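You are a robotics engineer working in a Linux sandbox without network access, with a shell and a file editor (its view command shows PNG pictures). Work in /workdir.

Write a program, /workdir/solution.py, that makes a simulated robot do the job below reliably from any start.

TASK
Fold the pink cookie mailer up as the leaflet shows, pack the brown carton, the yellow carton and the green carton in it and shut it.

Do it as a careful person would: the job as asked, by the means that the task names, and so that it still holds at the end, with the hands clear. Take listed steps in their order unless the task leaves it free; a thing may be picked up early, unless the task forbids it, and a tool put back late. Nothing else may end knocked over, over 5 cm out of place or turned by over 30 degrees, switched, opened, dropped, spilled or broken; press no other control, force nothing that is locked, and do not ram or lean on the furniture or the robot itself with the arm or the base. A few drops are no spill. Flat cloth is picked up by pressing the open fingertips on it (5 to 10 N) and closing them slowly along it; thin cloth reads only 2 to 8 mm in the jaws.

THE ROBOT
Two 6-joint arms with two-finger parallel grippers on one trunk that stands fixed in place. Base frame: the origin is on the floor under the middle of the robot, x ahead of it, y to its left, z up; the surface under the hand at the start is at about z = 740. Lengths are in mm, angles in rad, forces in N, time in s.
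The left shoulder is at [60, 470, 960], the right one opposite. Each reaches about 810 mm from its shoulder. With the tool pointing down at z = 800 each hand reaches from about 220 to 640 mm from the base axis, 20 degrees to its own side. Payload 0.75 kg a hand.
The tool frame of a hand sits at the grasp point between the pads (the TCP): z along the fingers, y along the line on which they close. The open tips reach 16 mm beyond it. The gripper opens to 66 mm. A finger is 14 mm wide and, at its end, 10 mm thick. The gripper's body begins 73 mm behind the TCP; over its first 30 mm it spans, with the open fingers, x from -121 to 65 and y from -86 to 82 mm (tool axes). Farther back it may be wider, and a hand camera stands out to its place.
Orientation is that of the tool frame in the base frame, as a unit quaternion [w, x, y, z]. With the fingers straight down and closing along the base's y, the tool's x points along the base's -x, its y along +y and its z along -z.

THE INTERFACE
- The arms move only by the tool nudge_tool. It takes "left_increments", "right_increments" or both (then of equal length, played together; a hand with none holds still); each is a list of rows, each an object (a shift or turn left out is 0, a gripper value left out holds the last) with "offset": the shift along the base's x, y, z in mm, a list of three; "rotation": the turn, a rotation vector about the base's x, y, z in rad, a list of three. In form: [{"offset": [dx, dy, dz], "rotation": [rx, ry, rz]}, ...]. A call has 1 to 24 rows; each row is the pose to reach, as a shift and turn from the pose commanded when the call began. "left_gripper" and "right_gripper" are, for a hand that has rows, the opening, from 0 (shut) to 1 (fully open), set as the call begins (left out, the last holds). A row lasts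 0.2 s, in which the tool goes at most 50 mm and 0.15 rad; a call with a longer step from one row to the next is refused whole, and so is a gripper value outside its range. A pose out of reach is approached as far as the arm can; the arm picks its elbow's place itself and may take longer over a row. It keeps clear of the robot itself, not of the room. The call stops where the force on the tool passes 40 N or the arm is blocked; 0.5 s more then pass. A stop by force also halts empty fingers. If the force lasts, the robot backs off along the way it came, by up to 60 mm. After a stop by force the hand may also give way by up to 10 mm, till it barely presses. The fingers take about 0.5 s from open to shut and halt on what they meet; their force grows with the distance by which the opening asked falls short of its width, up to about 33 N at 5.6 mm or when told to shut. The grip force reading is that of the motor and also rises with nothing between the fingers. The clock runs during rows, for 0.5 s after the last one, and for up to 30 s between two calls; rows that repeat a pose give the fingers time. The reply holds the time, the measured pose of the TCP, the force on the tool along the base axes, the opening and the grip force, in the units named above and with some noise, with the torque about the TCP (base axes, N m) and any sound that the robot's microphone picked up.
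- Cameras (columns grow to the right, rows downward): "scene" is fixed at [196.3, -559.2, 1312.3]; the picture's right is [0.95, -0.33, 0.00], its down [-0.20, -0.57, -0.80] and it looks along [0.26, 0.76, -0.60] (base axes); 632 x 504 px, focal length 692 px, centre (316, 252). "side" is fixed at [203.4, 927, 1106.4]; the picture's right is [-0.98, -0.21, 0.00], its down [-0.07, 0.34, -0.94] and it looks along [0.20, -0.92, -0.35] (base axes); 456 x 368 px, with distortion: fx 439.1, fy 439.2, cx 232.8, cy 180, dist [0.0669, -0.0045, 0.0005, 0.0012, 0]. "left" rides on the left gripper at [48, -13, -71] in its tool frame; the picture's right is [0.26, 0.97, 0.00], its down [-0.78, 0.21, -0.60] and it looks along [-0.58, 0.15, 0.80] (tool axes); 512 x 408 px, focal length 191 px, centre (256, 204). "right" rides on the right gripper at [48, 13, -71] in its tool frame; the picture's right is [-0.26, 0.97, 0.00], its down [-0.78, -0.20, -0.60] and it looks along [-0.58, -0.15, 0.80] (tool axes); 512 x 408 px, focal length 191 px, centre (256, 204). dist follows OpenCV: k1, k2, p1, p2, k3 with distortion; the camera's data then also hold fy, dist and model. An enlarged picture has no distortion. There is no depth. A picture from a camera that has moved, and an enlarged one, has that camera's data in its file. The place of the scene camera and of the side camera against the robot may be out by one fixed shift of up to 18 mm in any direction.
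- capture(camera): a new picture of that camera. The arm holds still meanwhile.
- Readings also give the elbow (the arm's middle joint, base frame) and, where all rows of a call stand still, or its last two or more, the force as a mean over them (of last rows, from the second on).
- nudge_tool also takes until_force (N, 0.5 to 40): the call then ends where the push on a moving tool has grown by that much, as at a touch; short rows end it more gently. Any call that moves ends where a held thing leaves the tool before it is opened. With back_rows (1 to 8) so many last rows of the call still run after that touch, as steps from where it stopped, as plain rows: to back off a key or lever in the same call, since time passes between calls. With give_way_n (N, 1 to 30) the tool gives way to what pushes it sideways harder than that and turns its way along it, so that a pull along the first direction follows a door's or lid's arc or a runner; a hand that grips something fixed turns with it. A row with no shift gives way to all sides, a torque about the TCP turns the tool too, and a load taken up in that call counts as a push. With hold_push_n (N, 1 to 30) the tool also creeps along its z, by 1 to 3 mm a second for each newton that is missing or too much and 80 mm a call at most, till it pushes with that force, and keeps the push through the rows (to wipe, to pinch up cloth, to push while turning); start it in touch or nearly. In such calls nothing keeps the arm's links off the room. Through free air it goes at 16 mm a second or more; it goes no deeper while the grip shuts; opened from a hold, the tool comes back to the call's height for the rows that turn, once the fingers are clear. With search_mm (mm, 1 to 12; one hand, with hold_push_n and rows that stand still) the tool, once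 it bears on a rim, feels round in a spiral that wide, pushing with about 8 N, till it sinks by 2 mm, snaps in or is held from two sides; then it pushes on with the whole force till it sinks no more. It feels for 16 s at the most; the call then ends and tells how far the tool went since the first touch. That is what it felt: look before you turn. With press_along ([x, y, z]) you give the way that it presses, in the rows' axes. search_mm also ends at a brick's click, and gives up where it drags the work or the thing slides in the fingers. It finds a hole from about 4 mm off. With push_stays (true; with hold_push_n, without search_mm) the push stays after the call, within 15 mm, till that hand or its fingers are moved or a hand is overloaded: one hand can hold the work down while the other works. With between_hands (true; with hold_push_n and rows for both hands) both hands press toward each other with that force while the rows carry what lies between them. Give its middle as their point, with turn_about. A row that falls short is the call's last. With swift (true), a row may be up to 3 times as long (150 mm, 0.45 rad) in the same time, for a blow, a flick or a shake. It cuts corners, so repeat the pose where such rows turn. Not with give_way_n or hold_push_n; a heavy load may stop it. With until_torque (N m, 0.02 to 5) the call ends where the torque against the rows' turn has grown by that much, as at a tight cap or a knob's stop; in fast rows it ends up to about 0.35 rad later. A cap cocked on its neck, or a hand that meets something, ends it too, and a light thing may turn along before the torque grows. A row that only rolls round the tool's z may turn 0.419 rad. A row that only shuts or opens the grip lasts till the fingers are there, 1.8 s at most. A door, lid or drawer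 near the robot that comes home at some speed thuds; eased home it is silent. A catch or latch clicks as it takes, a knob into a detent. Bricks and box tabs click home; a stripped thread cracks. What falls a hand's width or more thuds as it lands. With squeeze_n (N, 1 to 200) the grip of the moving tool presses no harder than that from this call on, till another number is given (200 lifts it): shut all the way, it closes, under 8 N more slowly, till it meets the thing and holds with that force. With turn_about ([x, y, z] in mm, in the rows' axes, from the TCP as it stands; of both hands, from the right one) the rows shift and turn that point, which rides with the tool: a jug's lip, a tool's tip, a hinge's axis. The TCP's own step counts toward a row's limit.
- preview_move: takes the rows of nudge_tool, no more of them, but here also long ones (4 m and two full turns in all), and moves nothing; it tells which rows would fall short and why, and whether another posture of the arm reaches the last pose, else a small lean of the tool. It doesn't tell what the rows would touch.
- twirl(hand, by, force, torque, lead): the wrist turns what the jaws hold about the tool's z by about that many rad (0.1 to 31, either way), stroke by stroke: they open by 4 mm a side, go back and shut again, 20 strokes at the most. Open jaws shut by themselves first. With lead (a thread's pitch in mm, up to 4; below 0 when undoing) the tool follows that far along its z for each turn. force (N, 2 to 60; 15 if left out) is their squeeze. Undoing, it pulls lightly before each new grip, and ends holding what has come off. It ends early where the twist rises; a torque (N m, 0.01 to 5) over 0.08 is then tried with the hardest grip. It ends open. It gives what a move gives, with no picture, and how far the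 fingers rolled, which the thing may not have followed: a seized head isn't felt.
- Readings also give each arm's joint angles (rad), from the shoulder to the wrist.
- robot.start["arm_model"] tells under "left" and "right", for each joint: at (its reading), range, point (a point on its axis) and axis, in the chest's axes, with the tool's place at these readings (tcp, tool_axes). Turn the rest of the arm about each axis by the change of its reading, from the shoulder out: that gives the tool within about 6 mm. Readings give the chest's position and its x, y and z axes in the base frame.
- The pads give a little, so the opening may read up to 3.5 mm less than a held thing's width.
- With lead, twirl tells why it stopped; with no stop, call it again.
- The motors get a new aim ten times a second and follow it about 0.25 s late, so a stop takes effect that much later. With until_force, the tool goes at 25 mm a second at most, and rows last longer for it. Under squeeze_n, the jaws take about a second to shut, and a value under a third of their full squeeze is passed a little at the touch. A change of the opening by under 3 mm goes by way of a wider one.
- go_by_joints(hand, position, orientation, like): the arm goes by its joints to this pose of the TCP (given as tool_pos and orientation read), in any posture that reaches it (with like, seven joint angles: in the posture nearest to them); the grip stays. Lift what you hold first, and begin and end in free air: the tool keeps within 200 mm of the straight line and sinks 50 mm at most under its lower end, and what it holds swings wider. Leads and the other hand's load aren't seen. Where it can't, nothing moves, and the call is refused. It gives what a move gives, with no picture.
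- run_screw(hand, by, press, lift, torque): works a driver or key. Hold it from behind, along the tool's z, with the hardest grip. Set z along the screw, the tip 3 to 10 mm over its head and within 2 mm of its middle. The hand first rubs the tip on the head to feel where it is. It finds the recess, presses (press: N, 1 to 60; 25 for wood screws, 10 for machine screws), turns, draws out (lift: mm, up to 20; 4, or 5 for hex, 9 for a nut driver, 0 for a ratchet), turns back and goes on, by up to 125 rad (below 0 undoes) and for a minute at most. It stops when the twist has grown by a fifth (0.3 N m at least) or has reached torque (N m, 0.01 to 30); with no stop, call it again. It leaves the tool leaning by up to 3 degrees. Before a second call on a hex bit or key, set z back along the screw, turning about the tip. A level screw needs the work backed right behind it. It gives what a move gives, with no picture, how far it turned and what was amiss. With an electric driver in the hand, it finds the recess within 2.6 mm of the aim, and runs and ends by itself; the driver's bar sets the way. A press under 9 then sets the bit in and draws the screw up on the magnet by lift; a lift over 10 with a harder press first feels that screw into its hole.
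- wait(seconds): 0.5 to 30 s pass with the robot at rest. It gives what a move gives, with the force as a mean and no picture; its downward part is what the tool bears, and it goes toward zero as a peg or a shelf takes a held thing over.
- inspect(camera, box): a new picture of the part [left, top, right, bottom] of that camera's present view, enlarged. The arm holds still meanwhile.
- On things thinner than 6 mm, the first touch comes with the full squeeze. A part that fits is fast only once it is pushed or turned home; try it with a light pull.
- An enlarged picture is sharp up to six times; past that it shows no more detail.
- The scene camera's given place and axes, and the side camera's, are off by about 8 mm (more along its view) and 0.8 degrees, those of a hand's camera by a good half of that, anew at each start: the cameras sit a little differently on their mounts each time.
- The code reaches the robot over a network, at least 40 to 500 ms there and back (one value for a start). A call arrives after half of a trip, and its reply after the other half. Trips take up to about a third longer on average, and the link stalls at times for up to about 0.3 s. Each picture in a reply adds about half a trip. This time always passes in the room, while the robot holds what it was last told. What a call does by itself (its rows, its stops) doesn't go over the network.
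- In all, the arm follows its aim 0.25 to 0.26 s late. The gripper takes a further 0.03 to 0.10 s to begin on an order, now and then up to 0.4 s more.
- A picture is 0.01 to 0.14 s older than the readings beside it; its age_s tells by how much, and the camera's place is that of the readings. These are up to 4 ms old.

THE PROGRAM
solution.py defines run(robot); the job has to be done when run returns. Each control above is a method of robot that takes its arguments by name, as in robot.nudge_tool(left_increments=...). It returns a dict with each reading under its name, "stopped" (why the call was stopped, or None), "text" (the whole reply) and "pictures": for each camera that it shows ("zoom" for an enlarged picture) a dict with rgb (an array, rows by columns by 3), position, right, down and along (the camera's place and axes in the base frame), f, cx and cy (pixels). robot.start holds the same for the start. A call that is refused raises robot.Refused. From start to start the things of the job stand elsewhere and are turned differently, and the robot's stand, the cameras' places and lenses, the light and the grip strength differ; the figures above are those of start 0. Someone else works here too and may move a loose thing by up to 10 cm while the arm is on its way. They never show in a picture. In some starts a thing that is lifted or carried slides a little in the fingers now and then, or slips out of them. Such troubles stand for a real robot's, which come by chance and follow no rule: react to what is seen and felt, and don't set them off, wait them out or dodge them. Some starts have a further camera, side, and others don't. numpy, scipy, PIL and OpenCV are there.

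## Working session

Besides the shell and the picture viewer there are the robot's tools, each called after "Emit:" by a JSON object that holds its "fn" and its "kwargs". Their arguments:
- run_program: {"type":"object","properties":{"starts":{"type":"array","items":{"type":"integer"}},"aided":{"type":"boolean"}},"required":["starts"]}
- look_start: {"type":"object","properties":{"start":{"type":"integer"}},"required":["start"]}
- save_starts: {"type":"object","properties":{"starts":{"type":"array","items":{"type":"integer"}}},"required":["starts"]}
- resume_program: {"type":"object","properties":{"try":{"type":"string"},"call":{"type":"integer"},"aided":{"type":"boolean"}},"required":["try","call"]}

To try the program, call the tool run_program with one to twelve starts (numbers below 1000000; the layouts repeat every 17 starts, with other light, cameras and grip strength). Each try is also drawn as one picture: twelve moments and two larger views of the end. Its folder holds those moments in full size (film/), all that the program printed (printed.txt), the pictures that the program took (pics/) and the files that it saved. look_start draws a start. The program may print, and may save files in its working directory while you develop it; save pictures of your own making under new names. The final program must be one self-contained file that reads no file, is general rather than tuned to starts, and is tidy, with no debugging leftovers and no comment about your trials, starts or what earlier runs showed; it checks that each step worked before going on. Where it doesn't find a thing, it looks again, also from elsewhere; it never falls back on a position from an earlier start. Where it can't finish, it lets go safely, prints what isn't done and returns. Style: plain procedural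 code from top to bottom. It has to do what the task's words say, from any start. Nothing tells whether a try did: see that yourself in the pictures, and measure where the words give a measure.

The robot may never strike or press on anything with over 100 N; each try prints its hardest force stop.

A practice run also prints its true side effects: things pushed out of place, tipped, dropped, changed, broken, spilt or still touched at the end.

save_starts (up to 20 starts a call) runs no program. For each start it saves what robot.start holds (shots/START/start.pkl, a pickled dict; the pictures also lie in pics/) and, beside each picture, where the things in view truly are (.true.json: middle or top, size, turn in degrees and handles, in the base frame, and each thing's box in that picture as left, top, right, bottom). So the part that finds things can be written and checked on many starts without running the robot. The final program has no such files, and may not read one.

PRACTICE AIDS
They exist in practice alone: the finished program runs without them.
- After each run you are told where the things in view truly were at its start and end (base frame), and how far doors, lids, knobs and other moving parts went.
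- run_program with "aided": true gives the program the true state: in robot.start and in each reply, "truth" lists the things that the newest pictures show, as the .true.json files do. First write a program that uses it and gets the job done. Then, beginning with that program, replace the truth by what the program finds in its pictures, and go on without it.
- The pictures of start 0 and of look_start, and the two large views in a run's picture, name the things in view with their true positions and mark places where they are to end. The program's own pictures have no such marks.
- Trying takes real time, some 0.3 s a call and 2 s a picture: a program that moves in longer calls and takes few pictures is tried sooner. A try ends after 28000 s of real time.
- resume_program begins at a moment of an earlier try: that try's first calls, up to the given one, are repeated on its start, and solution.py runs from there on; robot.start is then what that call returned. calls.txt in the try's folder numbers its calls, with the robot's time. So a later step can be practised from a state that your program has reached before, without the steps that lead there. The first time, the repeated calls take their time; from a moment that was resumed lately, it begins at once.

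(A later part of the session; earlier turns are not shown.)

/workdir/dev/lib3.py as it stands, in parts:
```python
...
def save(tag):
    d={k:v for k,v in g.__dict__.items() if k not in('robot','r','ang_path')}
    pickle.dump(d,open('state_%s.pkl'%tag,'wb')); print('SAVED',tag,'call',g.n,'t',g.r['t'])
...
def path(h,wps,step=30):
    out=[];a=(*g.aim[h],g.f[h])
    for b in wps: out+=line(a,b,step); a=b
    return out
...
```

Emit:
{"fn": "run_program", "kwargs": {"starts": [406,407,408,411,412,414,419,422], "aided": false}}

```text
start 406: the program ran to its end; ended at 1109 s after 624 calls; force stops 0; side effects: none; picture: runs/119_start406/film.png
truly, at the start (base frame, mm): pink cookie mailer middle [301.0, 122.0, 741.0], turned -79.0 degrees; brown carton middle [436.0, -82.0, 754.0], turned 89.0 degrees; pink cookie mailer inside top [305.0, 123.0, 743.0], turned -79.0 degrees; yellow carton middle [402.0, -206.0, 754.0], turned 61.0 degrees; green carton middle [568.0, -25.0, 754.0], turned -26.0 degrees; pink cookie mailer back wall middle [380.0, 137.0, 741.0], turned to -0.0 degrees (shut 90.0, open 0.0); pink cookie mailer left back ear middle [358.0, 247.0, 741.0], turned to 0.0 degrees (shut 90.0, open 0.0); pink cookie mailer left lid wing middle [439.0, 253.0, 741.0], turned to 0.0 degrees (shut 90.0, open 0.0); pink cookie mailer lid middle [457.0, 152.0, 741.0], turned to -0.0 degrees (shut 90.0, open 0.0); pink cookie mailer left outer wall middle [278.0, 243.0, 741.0], turned to -0.0 degrees (shut 90.0, open 0.0); pink cookie mailer tuck flap middle [531.0, 166.0, 741.0], turned to -0.0 degrees (shut 90.0, open 0.0); pink cookie mailer left wall top middle [272.0, 275.0, 741.0], turned to -0.0 degrees (shut 90.0, open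 0.0); orange star disc middle [368.0, -336.0, 760.0], turned -90.0 degrees; pink cookie mailer right lid wing middle [477.0, 51.0, 741.0], turned to 0.0 degrees (shut 90.0, open 0.0); pink cookie mailer left inner wall middle [266.0, 305.0, 741.0], turned to -0.0 degrees (shut 90.0, open 0.0); pink cookie mailer right back ear middle [399.0, 26.0, 741.0], turned to 0.0 degrees (shut 90.0, open 0.0)
truly, at the end (base frame, mm): pink cookie mailer middle [390.0, -4.0, 741.0], turned -101.0 degrees; brown carton middle [402.0, 41.0, 757.0], turned -100.0 degrees; pink cookie mailer inside top [394.0, -5.0, 743.0], turned -101.0 degrees; yellow carton middle [398.0, 0.0, 757.0], turned -100.0 degrees; green carton middle [386.0, -47.0, 757.0], turned -97.0 degrees; yellow flower disc middle [288.0, -336.0, 760.0], turned -90.0 degrees; orange star disc middle [368.0, -336.0, 760.0], turned -90.0 degrees; wooden disc rest middle [368.0, -336.0, 749.0], turned -90.0 degrees; blue clover disc middle [448.0, -336.0, 760.0], turned -90.0 degrees; press foot ring middle [328.0, -461.0, 752.0], turned -90.0 degrees; clear press barrel middle [498.0, -416.0, 787.0], turned -90.0 degrees; pink cookie mailer right wall top middle [373.0, -93.0, 799.0], turned to 92.3 degrees (shut 90.0, open 0.0); red press knob middle [543.0, -336.0, 754.0], turned -90.0 degrees; pink cookie mailer left wall top middle [407.0, 84.0, 800.0], turned to 87.6 degrees (shut 90.0, open 0.0); pink cookie mailer right outer wall middle [373.0, -96.0, 771.0], turned to 89.5 degrees (shut 90.0, open 0.0); press plunger middle [498.0, -501.0, 785.0], turned -90.0 degrees
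truly, parts that move: pink cookie mailer back wall turns from 90 (shut) to 0 (open) degrees: -0 at the start, -0 to 92.7 on the way, 91.2 at the end; pink cookie mailer left back ear turns from 90 (shut) to 0 (open) degrees: 0 at the start, 0 to 145.3 on the way, 89.5 at the end; pink cookie mailer left lid wing turns from 90 (shut) to 0 (open) degrees: 0 at the start, 0 to 167.1 on the way, 95.6 at the end; pink cookie mailer lid turns from 90 (shut) to 0 (open) degrees: -0 at the start, -7.8 to 91.5 on the way, 91.5 at the end; pink cookie mailer left outer wall turns from 90 (shut) to 0 (open) degrees: -0 at the start, -0.1 to 90.5 on the way, 89.5 at the end; pink cookie mailer tuck flap turns from 90 (shut) to 0 (open) degrees: -0 at the start, -0 to 114.2 on the way, 88 at the end; pink cookie mailer left wall top turns from 90 (shut) to 0 (open) degrees: -0 at the start, -0 to 95.7 on the way, 87.6 at the end; pink cookie mailer right lid wing turns from 90 (shut) to 0 (open) degrees: 0 at the start, -0.8 to 165.6 on the way, 94.4 at the end
The mailer is folded, packed and shut.

start 407: the program ran to its end; ended at 1184 s after 629 calls; force stops 0; side effects: none; picture: runs/119_start407/film.png
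truly, at the start (base frame, mm): pink cookie mailer middle [407.0, 256.0, 741.0], turned -102.0 degrees; brown carton middle [506.0, -246.0, 754.0], turned 155.0 degrees; pink cookie mailer inside top [411.0, 255.0, 743.0], turned -102.0 degrees; yellow carton middle [422.0, -128.0, 754.0], turned 77.0 degrees; green carton middle [465.0, 33.0, 754.0], turned -112.0 degrees; pink cookie mailer right front ear middle [307.0, 162.0, 741.0], turned to -0.0 degrees (shut 90.0, open 0.0); pink cookie mailer right outer wall middle [383.0, 136.0, 741.0], turned to -0.0 degrees (shut 90.0, open 0.0); pink cookie mailer front wall middle [329.0, 272.0, 741.0], turned to 0.0 degrees (shut 90.0, open 0.0); pink cookie mailer right wall top middle [376.0, 104.0, 741.0], turned to -0.0 degrees (shut 90.0, open 0.0); pink cookie mailer right back ear middle [462.0, 130.0, 741.0], turned to 0.0 degrees (shut 90.0, open 0.0); pink cookie mailer back wall middle [486.0, 240.0, 741.0], turned to -0.0 degrees (shut 90.0, open 0.0); pink cookie mailer right inner wall middle [370.0, 74.0, 741.0], turned to -0.0 degrees (shut 90.0, open 0.0); pink cookie mailer left front ear middle [352.0, 382.0, 741.0], turned to -0.0 degrees (shut 90.0, open 0.0); pink cookie mailer left outer wall middle [432.0, 376.0, 741.0], turned to -0.0 degrees (shut 90.0, open 0.0); pink cookie mailer right lid wing middle [543.0, 123.0, 741.0], turned to 0.0 degrees (shut 90.0, open 0.0); pink cookie mailer lid middle [564.0, 224.0, 741.0], turned to -0.0 degrees (shut 90.0, open 0.0)
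truly, at the end (base frame, mm): pink cookie mailer middle [402.0, 2.0, 741.0], turned -99.0 degrees; brown carton middle [415.0, 42.0, 757.0], turned -99.0 degrees; pink cookie mailer inside top [406.0, 1.0, 743.0], turned -99.0 degrees; yellow carton middle [407.0, 2.0, 757.0], turned -98.0 degrees; green carton middle [401.0, -41.0, 757.0], turned -98.0 degrees; yellow flower disc middle [288.0, -336.0, 760.0], turned -90.0 degrees; orange star disc middle [368.0, -336.0, 760.0], turned -90.0 degrees; wooden disc rest middle [368.0, -336.0, 749.0], turned -90.0 degrees; blue clover disc middle [448.0, -336.0, 760.0], turned -90.0 degrees; press foot ring middle [328.0, -461.0, 752.0], turned -90.0 degrees; clear press barrel middle [498.0, -416.0, 787.0], turned -90.0 degrees; red press knob middle [543.0, -336.0, 754.0], turned -90.0 degrees; pink cookie mailer right wall top middle [388.0, -87.0, 800.0], turned to 87.6 degrees (shut 90.0, open 0.0); pink cookie mailer left wall top middle [417.0, 91.0, 800.0], turned to 85.8 degrees (shut 90.0, open 0.0); press plunger middle [498.0, -501.0, 785.0], turned -90.0 degrees; pink cookie mailer left front ear middle [388.0, 96.0, 769.0], turned to 89.4 degrees (shut 90.0, open 0.0)
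truly, parts that move: pink cookie mailer right front ear turns from 90 (shut) to 0 (open) degrees: -0 at the start, -10.4 to 159.4 on the way, 89.4 at the end; pink cookie mailer right outer wall turns from 90 (shut) to 0 (open) degrees: -0 at the start, -1.9 to 90.5 on the way, 89.5 at the end; pink cookie mailer front wall turns from 90 (shut) to 0 (open) degrees: 0 at the start, -16.1 to 141.4 on the way, 89.1 at the end; pink cookie mailer right wall top turns from 90 (shut) to 0 (open) degrees: -0 at the start, -0.1 to 99 on the way, 87.6 at the end; pink cookie mailer right back ear turns from 90 (shut) to 0 (open) degrees: 0 at the start, -4.4 to 142.4 on the way, 89.4 at the end; pink cookie mailer back wall turns from 90 (shut) to 0 (open) degrees: -0 at the start, -0 to 92.7 on the way, 91.3 at the end; pink cookie mailer right inner wall turns from 90 (shut) to 0 (open) degrees: -0 at the start, -0 to 110.8 on the way, 91.6 at the end; pink cookie mailer left front ear turns from 90 (shut) to 0 (open) degrees: -0 at the start, -33.9 to 145 on the way, 89.4 at the end
The mailer is folded, packed and shut.

start 408: the program ran to its end; ended at 1094 s after 602 calls; force stops 0; side effects: none; picture: runs/119_start408/film.png
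truly, at the start (base frame, mm): pink cookie mailer middle [286.0, 252.0, 741.0], turned -81.0 degrees; brown carton middle [331.0, -70.0, 754.0], turned 148.0 degrees; pink cookie mailer inside top [290.0, 253.0, 743.0], turned -81.0 degrees; yellow carton middle [350.0, -159.0, 754.0], turned 72.0 degrees; green carton middle [485.0, -68.0, 754.0], turned -68.0 degrees; pink cookie mailer back wall middle [365.0, 266.0, 741.0], turned to -0.0 degrees (shut 90.0, open 0.0); pink cookie mailer right back ear middle [382.0, 155.0, 741.0], turned to 0.0 degrees (shut 90.0, open 0.0); pink cookie mailer right outer wall middle [306.0, 132.0, 741.0], turned to -0.0 degrees (shut 90.0, open 0.0); pink cookie mailer lid middle [443.0, 279.0, 741.0], turned to -0.0 degrees (shut 90.0, open 0.0); pink cookie mailer right lid wing middle [460.0, 177.0, 741.0], turned to 0.0 degrees (shut 90.0, open 0.0); pink cookie mailer right wall top middle [311.0, 100.0, 741.0], turned to -0.0 degrees (shut 90.0, open 0.0); pink cookie mailer right inner wall middle [316.0, 69.0, 741.0], turned to -0.0 degrees (shut 90.0, open 0.0); pink cookie mailer front wall middle [207.0, 239.0, 741.0], turned to 0.0 degrees (shut 90.0, open 0.0); pink cookie mailer right front ear middle [226.0, 129.0, 741.0], turned to -0.0 degrees (shut 90.0, open 0.0); pink cookie mailer left back ear middle [345.0, 376.0, 741.0], turned to 0.0 degrees (shut 90.0, open 0.0); pink cookie mailer tuck flap middle [517.0, 291.0, 741.0], turned to -0.0 degrees (shut 90.0, open 0.0)
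truly, at the end (base frame, mm): pink cookie mailer middle [388.0, -2.0, 741.0], turned -99.0 degrees; brown carton middle [405.0, 43.0, 757.0], turned -97.0 degrees; pink cookie mailer inside top [392.0, -3.0, 743.0], turned -99.0 degrees; yellow carton middle [395.0, -1.0, 757.0], turned -98.0 degrees; green carton middle [388.0, -45.0, 757.0], turned -99.0 degrees; orange star disc middle [318.0, -336.0, 760.0], turned -90.0 degrees; yellow flower disc middle [238.0, -336.0, 760.0], turned -90.0 degrees; blue clover disc middle [398.0, -336.0, 760.0], turned -90.0 degrees; wooden disc rest middle [318.0, -336.0, 749.0], turned -90.0 degrees; clear press barrel middle [448.0, -416.0, 787.0], turned -90.0 degrees; press foot ring middle [278.0, -461.0, 752.0], turned -90.0 degrees; red press knob middle [493.0, -336.0, 754.0], turned -90.0 degrees; press plunger middle [448.0, -501.0, 785.0], turned -90.0 degrees; pink cookie mailer right wall top middle [375.0, -91.0, 800.0], turned to 82.3 degrees (shut 90.0, open 0.0); pink cookie mailer left wall top middle [402.0, 87.0, 800.0], turned to 87.0 degrees (shut 90.0, open 0.0); pink cookie mailer left front ear middle [373.0, 91.0, 769.0], turned to 89.4 degrees (shut 90.0, open 0.0)
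truly, parts that move: pink cookie mailer back wall turns from 90 (shut) to 0 (open) degrees: -0 at the start, -0 to 91.3 on the way, 91.3 at the end; pink cookie mailer right back ear turns from 90 (shut) to 0 (open) degrees: 0 at the start, -4.2 to 147.2 on the way, 89.5 at the end; pink cookie mailer right outer wall turns from 90 (shut) to 0 (open) degrees: -0 at the start, -2.1 to 90.5 on the way, 89.6 at the end; pink cookie mailer lid turns from 90 (shut) to 0 (open) degrees: -0 at the start, -11.5 to 91.4 on the way, 91.4 at the end; pink cookie mailer right lid wing turns from 90 (shut) to 0 (open) degrees: 0 at the start, -0.4 to 166.7 on the way, 95.4 at the end; pink cookie mailer right wall top turns from 90 (shut) to 0 (open) degrees: -0 at the start, -0.1 to 88.9 on the way, 82.3 at the end; pink cookie mailer right inner wall turns from 90 (shut) to 0 (open) degrees: -0 at the start, -0 to 110.9 on the way, 96.9 at the end; pink cookie mailer front wall turns from 90 (shut) to 0 (open) degrees: 0 at the start, -12.5 to 144.9 on the way, 89.1 at the end
The mailer is folded, packed and shut.

start 411: the program ran to its end; ended at 1374 s after 647 calls; force stops 0; side effects: none; picture: runs/119_start411/film.png
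truly, at the start (base frame, mm): pink cookie mailer middle [344.0, 196.0, 741.0], turned -69.0 degrees; brown carton middle [339.0, -88.0, 754.0], turned 113.0 degrees; pink cookie mailer inside top [348.0, 197.0, 743.0], turned -69.0 degrees; yellow carton middle [408.0, -190.0, 754.0], turned -56.0 degrees; green carton middle [527.0, 6.0, 754.0], turned -98.0 degrees; pink cookie mailer back wall middle [420.0, 224.0, 741.0], turned to -0.0 degrees (shut 90.0, open 0.0); pink cookie mailer front wall middle [269.0, 168.0, 741.0], turned to 0.0 degrees (shut 90.0, open 0.0); pink cookie mailer left outer wall middle [301.0, 310.0, 741.0], turned to -0.0 degrees (shut 90.0, open 0.0); pink cookie mailer left back ear middle [379.0, 329.0, 741.0], turned to 0.0 degrees (shut 90.0, open 0.0); pink cookie mailer right outer wall middle [388.0, 81.0, 741.0], turned to -0.0 degrees (shut 90.0, open 0.0); pink cookie mailer right back ear middle [458.0, 119.0, 741.0], turned to 0.0 degrees (shut 90.0, open 0.0); pink cookie mailer right inner wall middle [410.0, 21.0, 741.0], turned to -0.0 degrees (shut 90.0, open 0.0); pink cookie mailer lid middle [494.0, 252.0, 741.0], turned to -0.0 degrees (shut 90.0, open 0.0); pink cookie mailer left front ear middle [231.0, 273.0, 741.0], turned to -0.0 degrees (shut 90.0, open 0.0); pink cookie mailer left wall top middle [290.0, 341.0, 741.0], turned to -0.0 degrees (shut 90.0, open 0.0); pink cookie mailer right front ear middle [310.0, 63.0, 741.0], turned to -0.0 degrees (shut 90.0, open 0.0)
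truly, at the end (base frame, mm): pink cookie mailer middle [388.0, 5.0, 741.0], turned -101.0 degrees; brown carton middle [399.0, 48.0, 757.0], turned 84.0 degrees; pink cookie mailer inside top [392.0, 4.0, 743.0], turned -101.0 degrees; yellow carton middle [396.0, 6.0, 757.0], turned -99.0 degrees; green carton middle [388.0, -36.0, 757.0], turned -100.0 degrees; yellow flower disc middle [288.0, -336.0, 760.0], turned -90.0 degrees; orange star disc middle [368.0, -336.0, 760.0], turned -90.0 degrees; wooden disc rest middle [368.0, -336.0, 749.0], turned -90.0 degrees; blue clover disc middle [448.0, -336.0, 760.0], turned -90.0 degrees; press foot ring middle [328.0, -461.0, 752.0], turned -90.0 degrees; clear press barrel middle [498.0, -416.0, 787.0], turned -90.0 degrees; pink cookie mailer right wall top middle [371.0, -84.0, 799.0], turned to 92.4 degrees (shut 90.0, open 0.0); red press knob middle [543.0, -336.0, 754.0], turned -90.0 degrees; pink cookie mailer left wall top middle [404.0, 93.0, 799.0], turned to 91.5 degrees (shut 90.0, open 0.0); press plunger middle [498.0, -501.0, 785.0], turned -90.0 degrees; pink cookie mailer left front ear middle [375.0, 99.0, 769.0], turned to 89.4 degrees (shut 90.0, open 0.0)
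truly, parts that move: pink cookie mailer back wall turns from 90 (shut) to 0 (open) degrees: -0 at the start, -0 to 92.7 on the way, 91.3 at the end; pink cookie mailer front wall turns from 90 (shut) to 0 (open) degrees: 0 at the start, -15.6 to 140.8 on the way, 89.1 at the end; pink cookie mailer left outer wall turns from 90 (shut) to 0 (open) degrees: -0 at the start, -0.2 to 90.5 on the way, 89.5 at the end; pink cookie mailer left back ear turns from 90 (shut) to 0 (open) degrees: 0 at the start, 0 to 145.5 on the way, 89.5 at the end; pink cookie mailer right outer wall turns from 90 (shut) to 0 (open) degrees: -0 at the start, -1.9 to 90.4 on the way, 89.5 at the end; pink cookie mailer right back ear turns from 90 (shut) to 0 (open) degrees: 0 at the start, -4.9 to 150.2 on the way, 89.5 at the end; pink cookie mailer right inner wall turns from 90 (shut) to 0 (open) degrees: -0 at the start, -0 to 110.3 on the way, 86.9 at the end; pink cookie mailer lid turns from 90 (shut) to 0 (open) degrees: -0 at the start, -6.1 to 91.4 on the way, 91.3 at the end
set_aside: stopped in row 4 (right hand): the held thing left the tool; the commanded pose is now the measured one
set_aside: stopped in row 7 (right hand): the held thing left the tool; the commanded pose is now the measured one
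The mailer is folded, packed and shut.

start 412: the program ran to its end; ended at 1061 s after 608 calls; force stops 0; side effects: none; picture: runs/119_start412/film.png
truly, at the start (base frame, mm): pink cookie mailer middle [336.0, 144.0, 741.0], turned -115.0 degrees; brown carton middle [392.0, -70.0, 754.0], turned -112.0 degrees; pink cookie mailer inside top [340.0, 142.0, 743.0], turned -115.0 degrees; yellow carton middle [255.0, -121.0, 754.0], turned 94.0 degrees; green carton middle [455.0, -194.0, 754.0], turned 18.0 degrees; pink cookie mailer front wall middle [263.0, 178.0, 741.0], turned to 0.0 degrees (shut 90.0, open 0.0); pink cookie mailer right inner wall middle [258.0, -25.0, 741.0], turned to -0.0 degrees (shut 90.0, open 0.0); pink cookie mailer back wall middle [409.0, 110.0, 741.0], turned to -0.0 degrees (shut 90.0, open 0.0); pink cookie mailer left front ear middle [311.0, 279.0, 741.0], turned to -0.0 degrees (shut 90.0, open 0.0); pink cookie mailer left outer wall middle [387.0, 255.0, 741.0], turned to -0.0 degrees (shut 90.0, open 0.0); pink cookie mailer right back ear middle [361.0, 9.0, 741.0], turned to 0.0 degrees (shut 90.0, open 0.0); pink cookie mailer right wall top middle [271.0, 3.0, 741.0], turned to -0.0 degrees (shut 90.0, open 0.0); pink cookie mailer right lid wing middle [438.0, -16.0, 741.0], turned to 0.0 degrees (shut 90.0, open 0.0); pink cookie mailer right front ear middle [217.0, 75.0, 741.0], turned to -0.0 degrees (shut 90.0, open 0.0); pink cookie mailer right outer wall middle [285.0, 33.0, 741.0], turned to -0.0 degrees (shut 90.0, open 0.0); pink cookie mailer left wall top middle [401.0, 285.0, 741.0], turned to -0.0 degrees (shut 90.0, open 0.0)
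truly, at the end (base frame, mm): pink cookie mailer middle [396.0, 2.0, 741.0], turned -99.0 degrees; brown carton middle [403.0, 43.0, 757.0], turned 81.0 degrees; pink cookie mailer inside top [400.0, 1.0, 743.0], turned -99.0 degrees; yellow carton middle [401.0, 1.0, 757.0], turned -98.0 degrees; green carton middle [393.0, -40.0, 757.0], turned -98.0 degrees; yellow flower disc middle [288.0, -336.0, 760.0], turned -90.0 degrees; orange star disc middle [368.0, -336.0, 760.0], turned -90.0 degrees; wooden disc rest middle [368.0, -336.0, 749.0], turned -90.0 degrees; blue clover disc middle [448.0, -336.0, 760.0], turned -90.0 degrees; press foot ring middle [328.0, -461.0, 752.0], turned -90.0 degrees; clear press barrel middle [498.0, -416.0, 787.0], turned -90.0 degrees; red press knob middle [543.0, -336.0, 754.0], turned -90.0 degrees; pink cookie mailer left wall top middle [410.0, 91.0, 800.0], turned to 83.7 degrees (shut 90.0, open 0.0); pink cookie mailer right wall top middle [382.0, -87.0, 799.0], turned to 92.1 degrees (shut 90.0, open 0.0); press plunger middle [498.0, -501.0, 785.0], turned -90.0 degrees; pink cookie mailer left front ear middle [381.0, 95.0, 769.0], turned to 89.4 degrees (shut 90.0, open 0.0)
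truly, parts that move: pink cookie mailer front wall turns from 90 (shut) to 0 (open) degrees: 0 at the start, -16.2 to 142.4 on the way, 89.2 at the end; pink cookie mailer right inner wall turns from 90 (shut) to 0 (open) degrees: -0 at the start, -0 to 111.2 on the way, 87.2 at the end; pink cookie mailer back wall turns from 90 (shut) to 0 (open) degrees: -0 at the start, -0 to 92.7 on the way, 91.3 at the end; pink cookie mailer left front ear turns from 90 (shut) to 0 (open) degrees: -0 at the start, -36.8 to 149 on the way, 89.4 at the end; pink cookie mailer left outer wall turns from 90 (shut) to 0 (open) degrees: -0 at the start, -0.6 to 90.4 on the way, 89.5 at the end; pink cookie mailer right back ear turns from 90 (shut) to 0 (open) degrees: 0 at the start, -4.6 to 141.7 on the way, 89.5 at the end; pink cookie mailer right wall top turns from 90 (shut) to 0 (open) degrees: -0 at the start, -0.2 to 98.9 on the way, 92.1 at the end; pink cookie mailer right lid wing turns from 90 (shut) to 0 (open) degrees: 0 at the start, -0.8 to 165 on the way, 93.7 at the end
The mailer is folded, packed and shut.

start 414: the program ran to its end; ended at 1220 s after 710 calls; force stops 1, the hardest at 40 N; side effects: none; picture: runs/119_start414/film.png
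truly, at the start (base frame, mm): pink cookie mailer middle [295.0, 133.0, 741.0], turned -103.0 degrees; brown carton middle [436.0, -183.0, 754.0], turned 108.0 degrees; pink cookie mailer inside top [299.0, 132.0, 743.0], turned -103.0 degrees; yellow carton middle [506.0, -85.0, 754.0], turned 105.0 degrees; green carton middle [548.0, -205.0, 754.0], turned -109.0 degrees; pink cookie mailer back wall middle [373.0, 114.0, 741.0], turned to -0.0 degrees (shut 90.0, open 0.0); pink cookie mailer right back ear middle [346.0, 5.0, 741.0], turned to 0.0 degrees (shut 90.0, open 0.0); pink cookie mailer front wall middle [217.0, 151.0, 741.0], turned to 0.0 degrees (shut 90.0, open 0.0); pink cookie mailer lid middle [450.0, 96.0, 741.0], turned to -0.0 degrees (shut 90.0, open 0.0); pink cookie mailer right outer wall middle [267.0, 13.0, 741.0], turned to -0.0 degrees (shut 90.0, open 0.0); pink cookie mailer left back ear middle [398.0, 224.0, 741.0], turned to 0.0 degrees (shut 90.0, open 0.0); pink cookie mailer left outer wall middle [323.0, 252.0, 741.0], turned to -0.0 degrees (shut 90.0, open 0.0); pink cookie mailer right wall top middle [259.0, -18.0, 741.0], turned to -0.0 degrees (shut 90.0, open 0.0); pink cookie mailer right lid wing middle [427.0, -4.0, 741.0], turned to 0.0 degrees (shut 90.0, open 0.0); pink cookie mailer right front ear middle [192.0, 41.0, 741.0], turned to -0.0 degrees (shut 90.0, open 0.0); pink cookie mailer left lid wing middle [474.0, 196.0, 741.0], turned to 0.0 degrees (shut 90.0, open 0.0)
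truly, at the end (base frame, mm): pink cookie mailer middle [389.0, 0.0, 741.0], turned -102.0 degrees; brown carton middle [404.0, 45.0, 757.0], turned -103.0 degrees; pink cookie mailer inside top [392.0, 0.0, 743.0], turned -102.0 degrees; yellow carton middle [394.0, -1.0, 757.0], turned 79.0 degrees; green carton middle [384.0, -41.0, 757.0], turned -101.0 degrees; yellow flower disc middle [288.0, -436.0, 760.0], turned -90.0 degrees; orange star disc middle [368.0, -436.0, 760.0], turned -90.0 degrees; wooden disc rest middle [368.0, -436.0, 749.0], turned -90.0 degrees; blue clover disc middle [448.0, -436.0, 760.0], turned -90.0 degrees; pink cookie mailer right wall top middle [370.0, -88.0, 799.0], turned to 92.8 degrees (shut 90.0, open 0.0); clear press barrel middle [498.0, -516.0, 787.0], turned -90.0 degrees; press foot ring middle [328.0, -561.0, 752.0], turned -90.0 degrees; pink cookie mailer left wall top middle [407.0, 89.0, 800.0], turned to 84.8 degrees (shut 90.0, open 0.0); pink cookie mailer right outer wall middle [369.0, -91.0, 771.0], turned to 89.5 degrees (shut 90.0, open 0.0); pink cookie mailer right front ear middle [341.0, -82.0, 769.0], turned to 89.4 degrees (shut 90.0, open 0.0); pink cookie mailer left front ear middle [378.0, 95.0, 769.0], turned to 89.4 degrees (shut 90.0, open 0.0)
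truly, parts that move: pink cookie mailer back wall turns from 90 (shut) to 0 (open) degrees: -0 at the start, -0 to 92.7 on the way, 91.3 at the end; pink cookie mailer right back ear turns from 90 (shut) to 0 (open) degrees: 0 at the start, -5.3 to 150.9 on the way, 89.5 at the end; pink cookie mailer front wall turns from 90 (shut) to 0 (open) degrees: 0 at the start, -18.6 to 141.1 on the way, 89.1 at the end; pink cookie mailer lid turns from 90 (shut) to 0 (open) degrees: -0 at the start, -5.6 to 91.4 on the way, 91.3 at the end; pink cookie mailer right outer wall turns from 90 (shut) to 0 (open) degrees: -0 at the start, -2.1 to 90.5 on the way, 89.5 at the end; pink cookie mailer left back ear turns from 90 (shut) to 0 (open) degrees: 0 at the start, 0 to 147.6 on the way, 89.5 at the end; pink cookie mailer left outer wall turns from 90 (shut) to 0 (open) degrees: -0 at the start, -0.4 to 90.5 on the way, 89.5 at the end; pink cookie mailer right wall top turns from 90 (shut) to 0 (open) degrees: -0 at the start, -0.4 to 99.1 on the way, 92.8 at the end
raise_front_and_back: stopped in row 4 (left hand): the force on the tool passed its limit at 40 N (the readings are from after the stop); the commanded pose is now the measured one
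The mailer is folded, packed and shut.

start 419: the program ran to its end; ended at 1075 s after 626 calls; force stops 1, the hardest at 40 N; side effects: none; picture: runs/119_start419/film.png
truly, at the start (base frame, mm): pink cookie mailer middle [342.0, 137.0, 741.0], turned -112.0 degrees; brown carton middle [344.0, -197.0, 754.0], turned 174.0 degrees; pink cookie mailer inside top [346.0, 135.0, 743.0], turned -112.0 degrees; yellow carton middle [542.0, -311.0, 754.0], turned -75.0 degrees; green carton middle [402.0, -107.0, 754.0], turned 96.0 degrees; pink cookie mailer right outer wall middle [295.0, 23.0, 741.0], turned to -0.0 degrees (shut 90.0, open 0.0); pink cookie mailer back wall middle [416.0, 106.0, 741.0], turned to -0.0 degrees (shut 90.0, open 0.0); pink cookie mailer right back ear middle [372.0, 2.0, 741.0], turned to 0.0 degrees (shut 90.0, open 0.0); pink cookie mailer right inner wall middle [271.0, -36.0, 741.0], turned to -0.0 degrees (shut 90.0, open 0.0); pink cookie mailer right wall top middle [283.0, -7.0, 741.0], turned to -0.0 degrees (shut 90.0, open 0.0); pink cookie mailer right lid wing middle [450.0, -20.0, 741.0], turned to 0.0 degrees (shut 90.0, open 0.0); pink cookie mailer front wall middle [268.0, 167.0, 741.0], turned to 0.0 degrees (shut 90.0, open 0.0); pink cookie mailer right front ear middle [226.0, 63.0, 741.0], turned to -0.0 degrees (shut 90.0, open 0.0); pink cookie mailer lid middle [489.0, 76.0, 741.0], turned to -0.0 degrees (shut 90.0, open 0.0); orange star disc middle [368.0, -436.0, 760.0], turned -90.0 degrees; pink cookie mailer left outer wall middle [388.0, 250.0, 741.0], turned to -0.0 degrees (shut 90.0, open 0.0)
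truly, at the end (base frame, mm): pink cookie mailer middle [388.0, 2.0, 741.0], turned -102.0 degrees; brown carton middle [399.0, 43.0, 757.0], turned 77.0 degrees; pink cookie mailer inside top [392.0, 1.0, 743.0], turned -102.0 degrees; yellow carton middle [391.0, 3.0, 757.0], turned 78.0 degrees; green carton middle [381.0, -39.0, 757.0], turned 79.0 degrees; yellow flower disc middle [288.0, -436.0, 760.0], turned -90.0 degrees; orange star disc middle [368.0, -436.0, 760.0], turned -90.0 degrees; wooden disc rest middle [368.0, -436.0, 749.0], turned -90.0 degrees; blue clover disc middle [448.0, -436.0, 760.0], turned -90.0 degrees; pink cookie mailer right wall top middle [369.0, -86.0, 800.0], turned to 89.4 degrees (shut 90.0, open 0.0); clear press barrel middle [498.0, -516.0, 787.0], turned -90.0 degrees; press foot ring middle [328.0, -561.0, 752.0], turned -90.0 degrees; pink cookie mailer left wall top middle [407.0, 90.0, 800.0], turned to 85.5 degrees (shut 90.0, open 0.0); pink cookie mailer left front ear middle [378.0, 97.0, 769.0], turned to 89.4 degrees (shut 90.0, open 0.0); pink cookie mailer right outer wall middle [368.0, -89.0, 771.0], turned to 89.5 degrees (shut 90.0, open 0.0); red press knob middle [543.0, -436.0, 754.0], turned -90.0 degrees
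truly, parts that move: pink cookie mailer right outer wall turns from 90 (shut) to 0 (open) degrees: -0 at the start, -2.2 to 90.5 on the way, 89.5 at the end; pink cookie mailer back wall turns from 90 (shut) to 0 (open) degrees: -0 at the start, -0 to 92.7 on the way, 91.3 at the end; pink cookie mailer right back ear turns from 90 (shut) to 0 (open) degrees: 0 at the start, -4.6 to 149.2 on the way, 89.5 at the end; pink cookie mailer right inner wall turns from 90 (shut) to 0 (open) degrees: -0 at the start, -0 to 110.5 on the way, 89.8 at the end; pink cookie mailer right wall top turns from 90 (shut) to 0 (open) degrees: -0 at the start, -0.4 to 98.7 on the way, 89.4 at the end; pink cookie mailer right lid wing turns from 90 (shut) to 0 (open) degrees: 0 at the start, -0.3 to 164.9 on the way, 93.7 at the end; pink cookie mailer front wall turns from 90 (shut) to 0 (open) degrees: 0 at the start, -16.8 to 140.6 on the way, 89.1 at the end; pink cookie mailer right front ear turns from 90 (shut) to 0 (open) degrees: -0 at the start, -8.6 to 165.3 on the way, 89.4 at the end
raise_front_and_back: stopped in row 15 (left hand): the force on the tool passed its limit at 40 N (the readings are from after the stop); the commanded pose is now the measured one
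The mailer is folded, packed and shut.

start 422: the program ran to its end; ended at 1616 s after 770 calls; force stops 0; side effects: none; picture: runs/119_start422/film.png
truly, at the start (base frame, mm): pink cookie mailer middle [331.0, 133.0, 741.0], turned -111.0 degrees; brown carton middle [431.0, -188.0, 754.0], turned -133.0 degrees; pink cookie mailer inside top [335.0, 131.0, 743.0], turned -111.0 degrees; yellow carton middle [548.0, -126.0, 754.0], turned -36.0 degrees; green carton middle [317.0, -140.0, 754.0], turned 71.0 degrees; pink cookie mailer right front ear middle [217.0, 56.0, 741.0], turned to -0.0 degrees (shut 90.0, open 0.0); pink cookie mailer front wall middle [256.0, 161.0, 741.0], turned to 0.0 degrees (shut 90.0, open 0.0); pink cookie mailer right outer wall middle [287.0, 18.0, 741.0], turned to -0.0 degrees (shut 90.0, open 0.0); pink cookie mailer right wall top middle [276.0, -12.0, 741.0], turned to -0.0 degrees (shut 90.0, open 0.0); pink cookie mailer right back ear middle [365.0, 0.0, 741.0], turned to 0.0 degrees (shut 90.0, open 0.0); pink cookie mailer back wall middle [406.0, 104.0, 741.0], turned to -0.0 degrees (shut 90.0, open 0.0); pink cookie mailer right inner wall middle [265.0, -41.0, 741.0], turned to -0.0 degrees (shut 90.0, open 0.0); yellow flower disc middle [288.0, -336.0, 760.0], turned -90.0 degrees; pink cookie mailer left front ear middle [297.0, 266.0, 741.0], turned to -0.0 degrees (shut 90.0, open 0.0); orange star disc middle [368.0, -336.0, 760.0], turned -90.0 degrees; pink cookie mailer left outer wall middle [374.0, 247.0, 741.0], turned to -0.0 degrees (shut 90.0, open 0.0)
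truly, at the end (base frame, mm): pink cookie mailer middle [393.0, 0.0, 741.0], turned -102.0 degrees; brown carton middle [406.0, 45.0, 757.0], turned 79.0 degrees; pink cookie mailer inside top [397.0, -1.0, 743.0], turned -102.0 degrees; yellow carton middle [399.0, -3.0, 757.0], turned -101.0 degrees; green carton middle [387.0, -48.0, 757.0], turned -102.0 degrees; yellow flower disc middle [288.0, -336.0, 760.0], turned -90.0 degrees; orange star disc middle [368.0, -336.0, 760.0], turned -90.0 degrees; wooden disc rest middle [368.0, -336.0, 749.0], turned -90.0 degrees; blue clover disc middle [448.0, -336.0, 760.0], turned -90.0 degrees; press foot ring middle [328.0, -461.0, 752.0], turned -90.0 degrees; clear press barrel middle [498.0, -416.0, 787.0], turned -90.0 degrees; pink cookie mailer right wall top middle [374.0, -89.0, 799.0], turned to 92.0 degrees (shut 90.0, open 0.0); red press knob middle [543.0, -336.0, 754.0], turned -90.0 degrees; pink cookie mailer left wall top middle [412.0, 88.0, 800.0], turned to 87.1 degrees (shut 90.0, open 0.0); press plunger middle [498.0, -501.0, 785.0], turned -90.0 degrees; pink cookie mailer left front ear middle [383.0, 94.0, 769.0], turned to 89.4 degrees (shut 90.0, open 0.0)
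truly, parts that move: pink cookie mailer right front ear turns from 90 (shut) to 0 (open) degrees: -0 at the start, -14.3 to 149.2 on the way, 89.4 at the end; pink cookie mailer front wall turns from 90 (shut) to 0 (open) degrees: 0 at the start, -12.4 to 143.3 on the way, 89.2 at the end; pink cookie mailer right outer wall turns from 90 (shut) to 0 (open) degrees: -0 at the start, -2.2 to 90.5 on the way, 89.5 at the end; pink cookie mailer right wall top turns from 90 (shut) to 0 (open) degrees: -0 at the start, -0.3 to 98.8 on the way, 92 at the end; pink cookie mailer right back ear turns from 90 (shut) to 0 (open) degrees: 0 at the start, -3.6 to 146.2 on the way, 89.5 at the end; pink cookie mailer back wall turns from 90 (shut) to 0 (open) degrees: -0 at the start, -0 to 91.3 on the way, 91.3 at the end; pink cookie mailer right inner wall turns from 90 (shut) to 0 (open) degrees: -0 at the start, -0 to 111 on the way, 87.2 at the end; pink cookie mailer left front ear turns from 90 (shut) to 0 (open) degrees: -0 at the start, -34.1 to 144.3 on the way, 89.4 at the end
pack: the yellow carton isn't in the fingers
The mailer is folded, packed and shut.
```

```bash
cd /workdir; ls runs | grep '^119' ; wc -l solution.py; cmp solution.py <(cat solution.py) && echo same; for d in runs/119_start*; do echo $d $(ls $d/pics/*_zoom.png | sort -V | tail -1); done
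```

```text
119_start406
119_start407
119_start408
119_start411
119_start412
119_start414
119_start419
119_start422
2342 solution.py
same
runs/119_start406 runs/119_start406/pics/675_zoom.png
runs/119_start407 runs/119_start407/pics/676_zoom.png
runs/119_start408 runs/119_start408/pics/651_zoom.png
runs/119_start411 runs/119_start411/pics/700_zoom.png
runs/119_start412 runs/119_start412/pics/660_zoom.png
runs/119_start414 runs/119_start414/pics/764_zoom.png
runs/119_start419 runs/119_start419/pics/677_zoom.png
runs/119_start422 runs/119_start422/pics/827_zoom.png
```

```bash
cd /workdir; cat > /tmp/mont119.py <<'E'
import glob,os,re
from PIL import Image, ImageDraw
ds=sorted(glob.glob('runs/119_start*'))
W,H=480,384
M=Image.new('RGB',(W*4,H*2))
for i,d in enumerate(ds):
    fs=sorted(glob.glob(d+'/pics/*_zoom.png'),key=lambda f:int(os.path.basename(f).split('_')[0]))
    im=Image.open(fs[-1]).convert('RGB'); im.thumbnail((W,H))
    ImageDraw.Draw(im).text((4,4),d[5:],fill=(255,255,0))
    M.paste(im,((i%4)*W,(i//4)*H))
M.save('/tmp/mont119.png')
E
python3 /tmp/mont119.py; for d in runs/119_start*; do echo $d; tail -3 $d/printed.txt; done; ls runs/119_start407 runs/119_start407/film
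```

```text
runs/119_start406
The mailer is folded, packed and shut.
runs/119_start407
The mailer is folded, packed and shut.
runs/119_start408
The mailer is folded, packed and shut.
runs/119_start411
set_aside: stopped in row 4 (right hand): the held thing left the tool; the commanded pose is now the measured one
set_aside: stopped in row 7 (right hand): the held thing left the tool; the commanded pose is now the measured one
The mailer is folded, packed and shut.
runs/119_start412
The mailer is folded, packed and shut.
runs/119_start414
raise_front_and_back: stopped in row 4 (left hand): the force on the tool passed its limit at 40 N (the readings are from after the stop); the commanded pose is now the measured one
The mailer is folded, packed and shut.
runs/119_start419
raise_front_and_back: stopped in row 15 (left hand): the force on the tool passed its limit at 40 N (the readings are from after the stop); the commanded pose is now the measured one
The mailer is folded, packed and shut.
runs/119_start422
pack: the yellow carton isn't in the fingers
The mailer is folded, packed and shut.
runs/119_start407:
calls.txt
film
film.png
pics
printed.txt
solution.py

runs/119_start407/film:
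00_0s.png
01_24s.png
02_90s.png
03_140s.png
04_190s.png
05_285s.png
06_359s.png
07_500s.png
08_624s.png
09_780s.png
10_1075s.png
11_1184s.png
```

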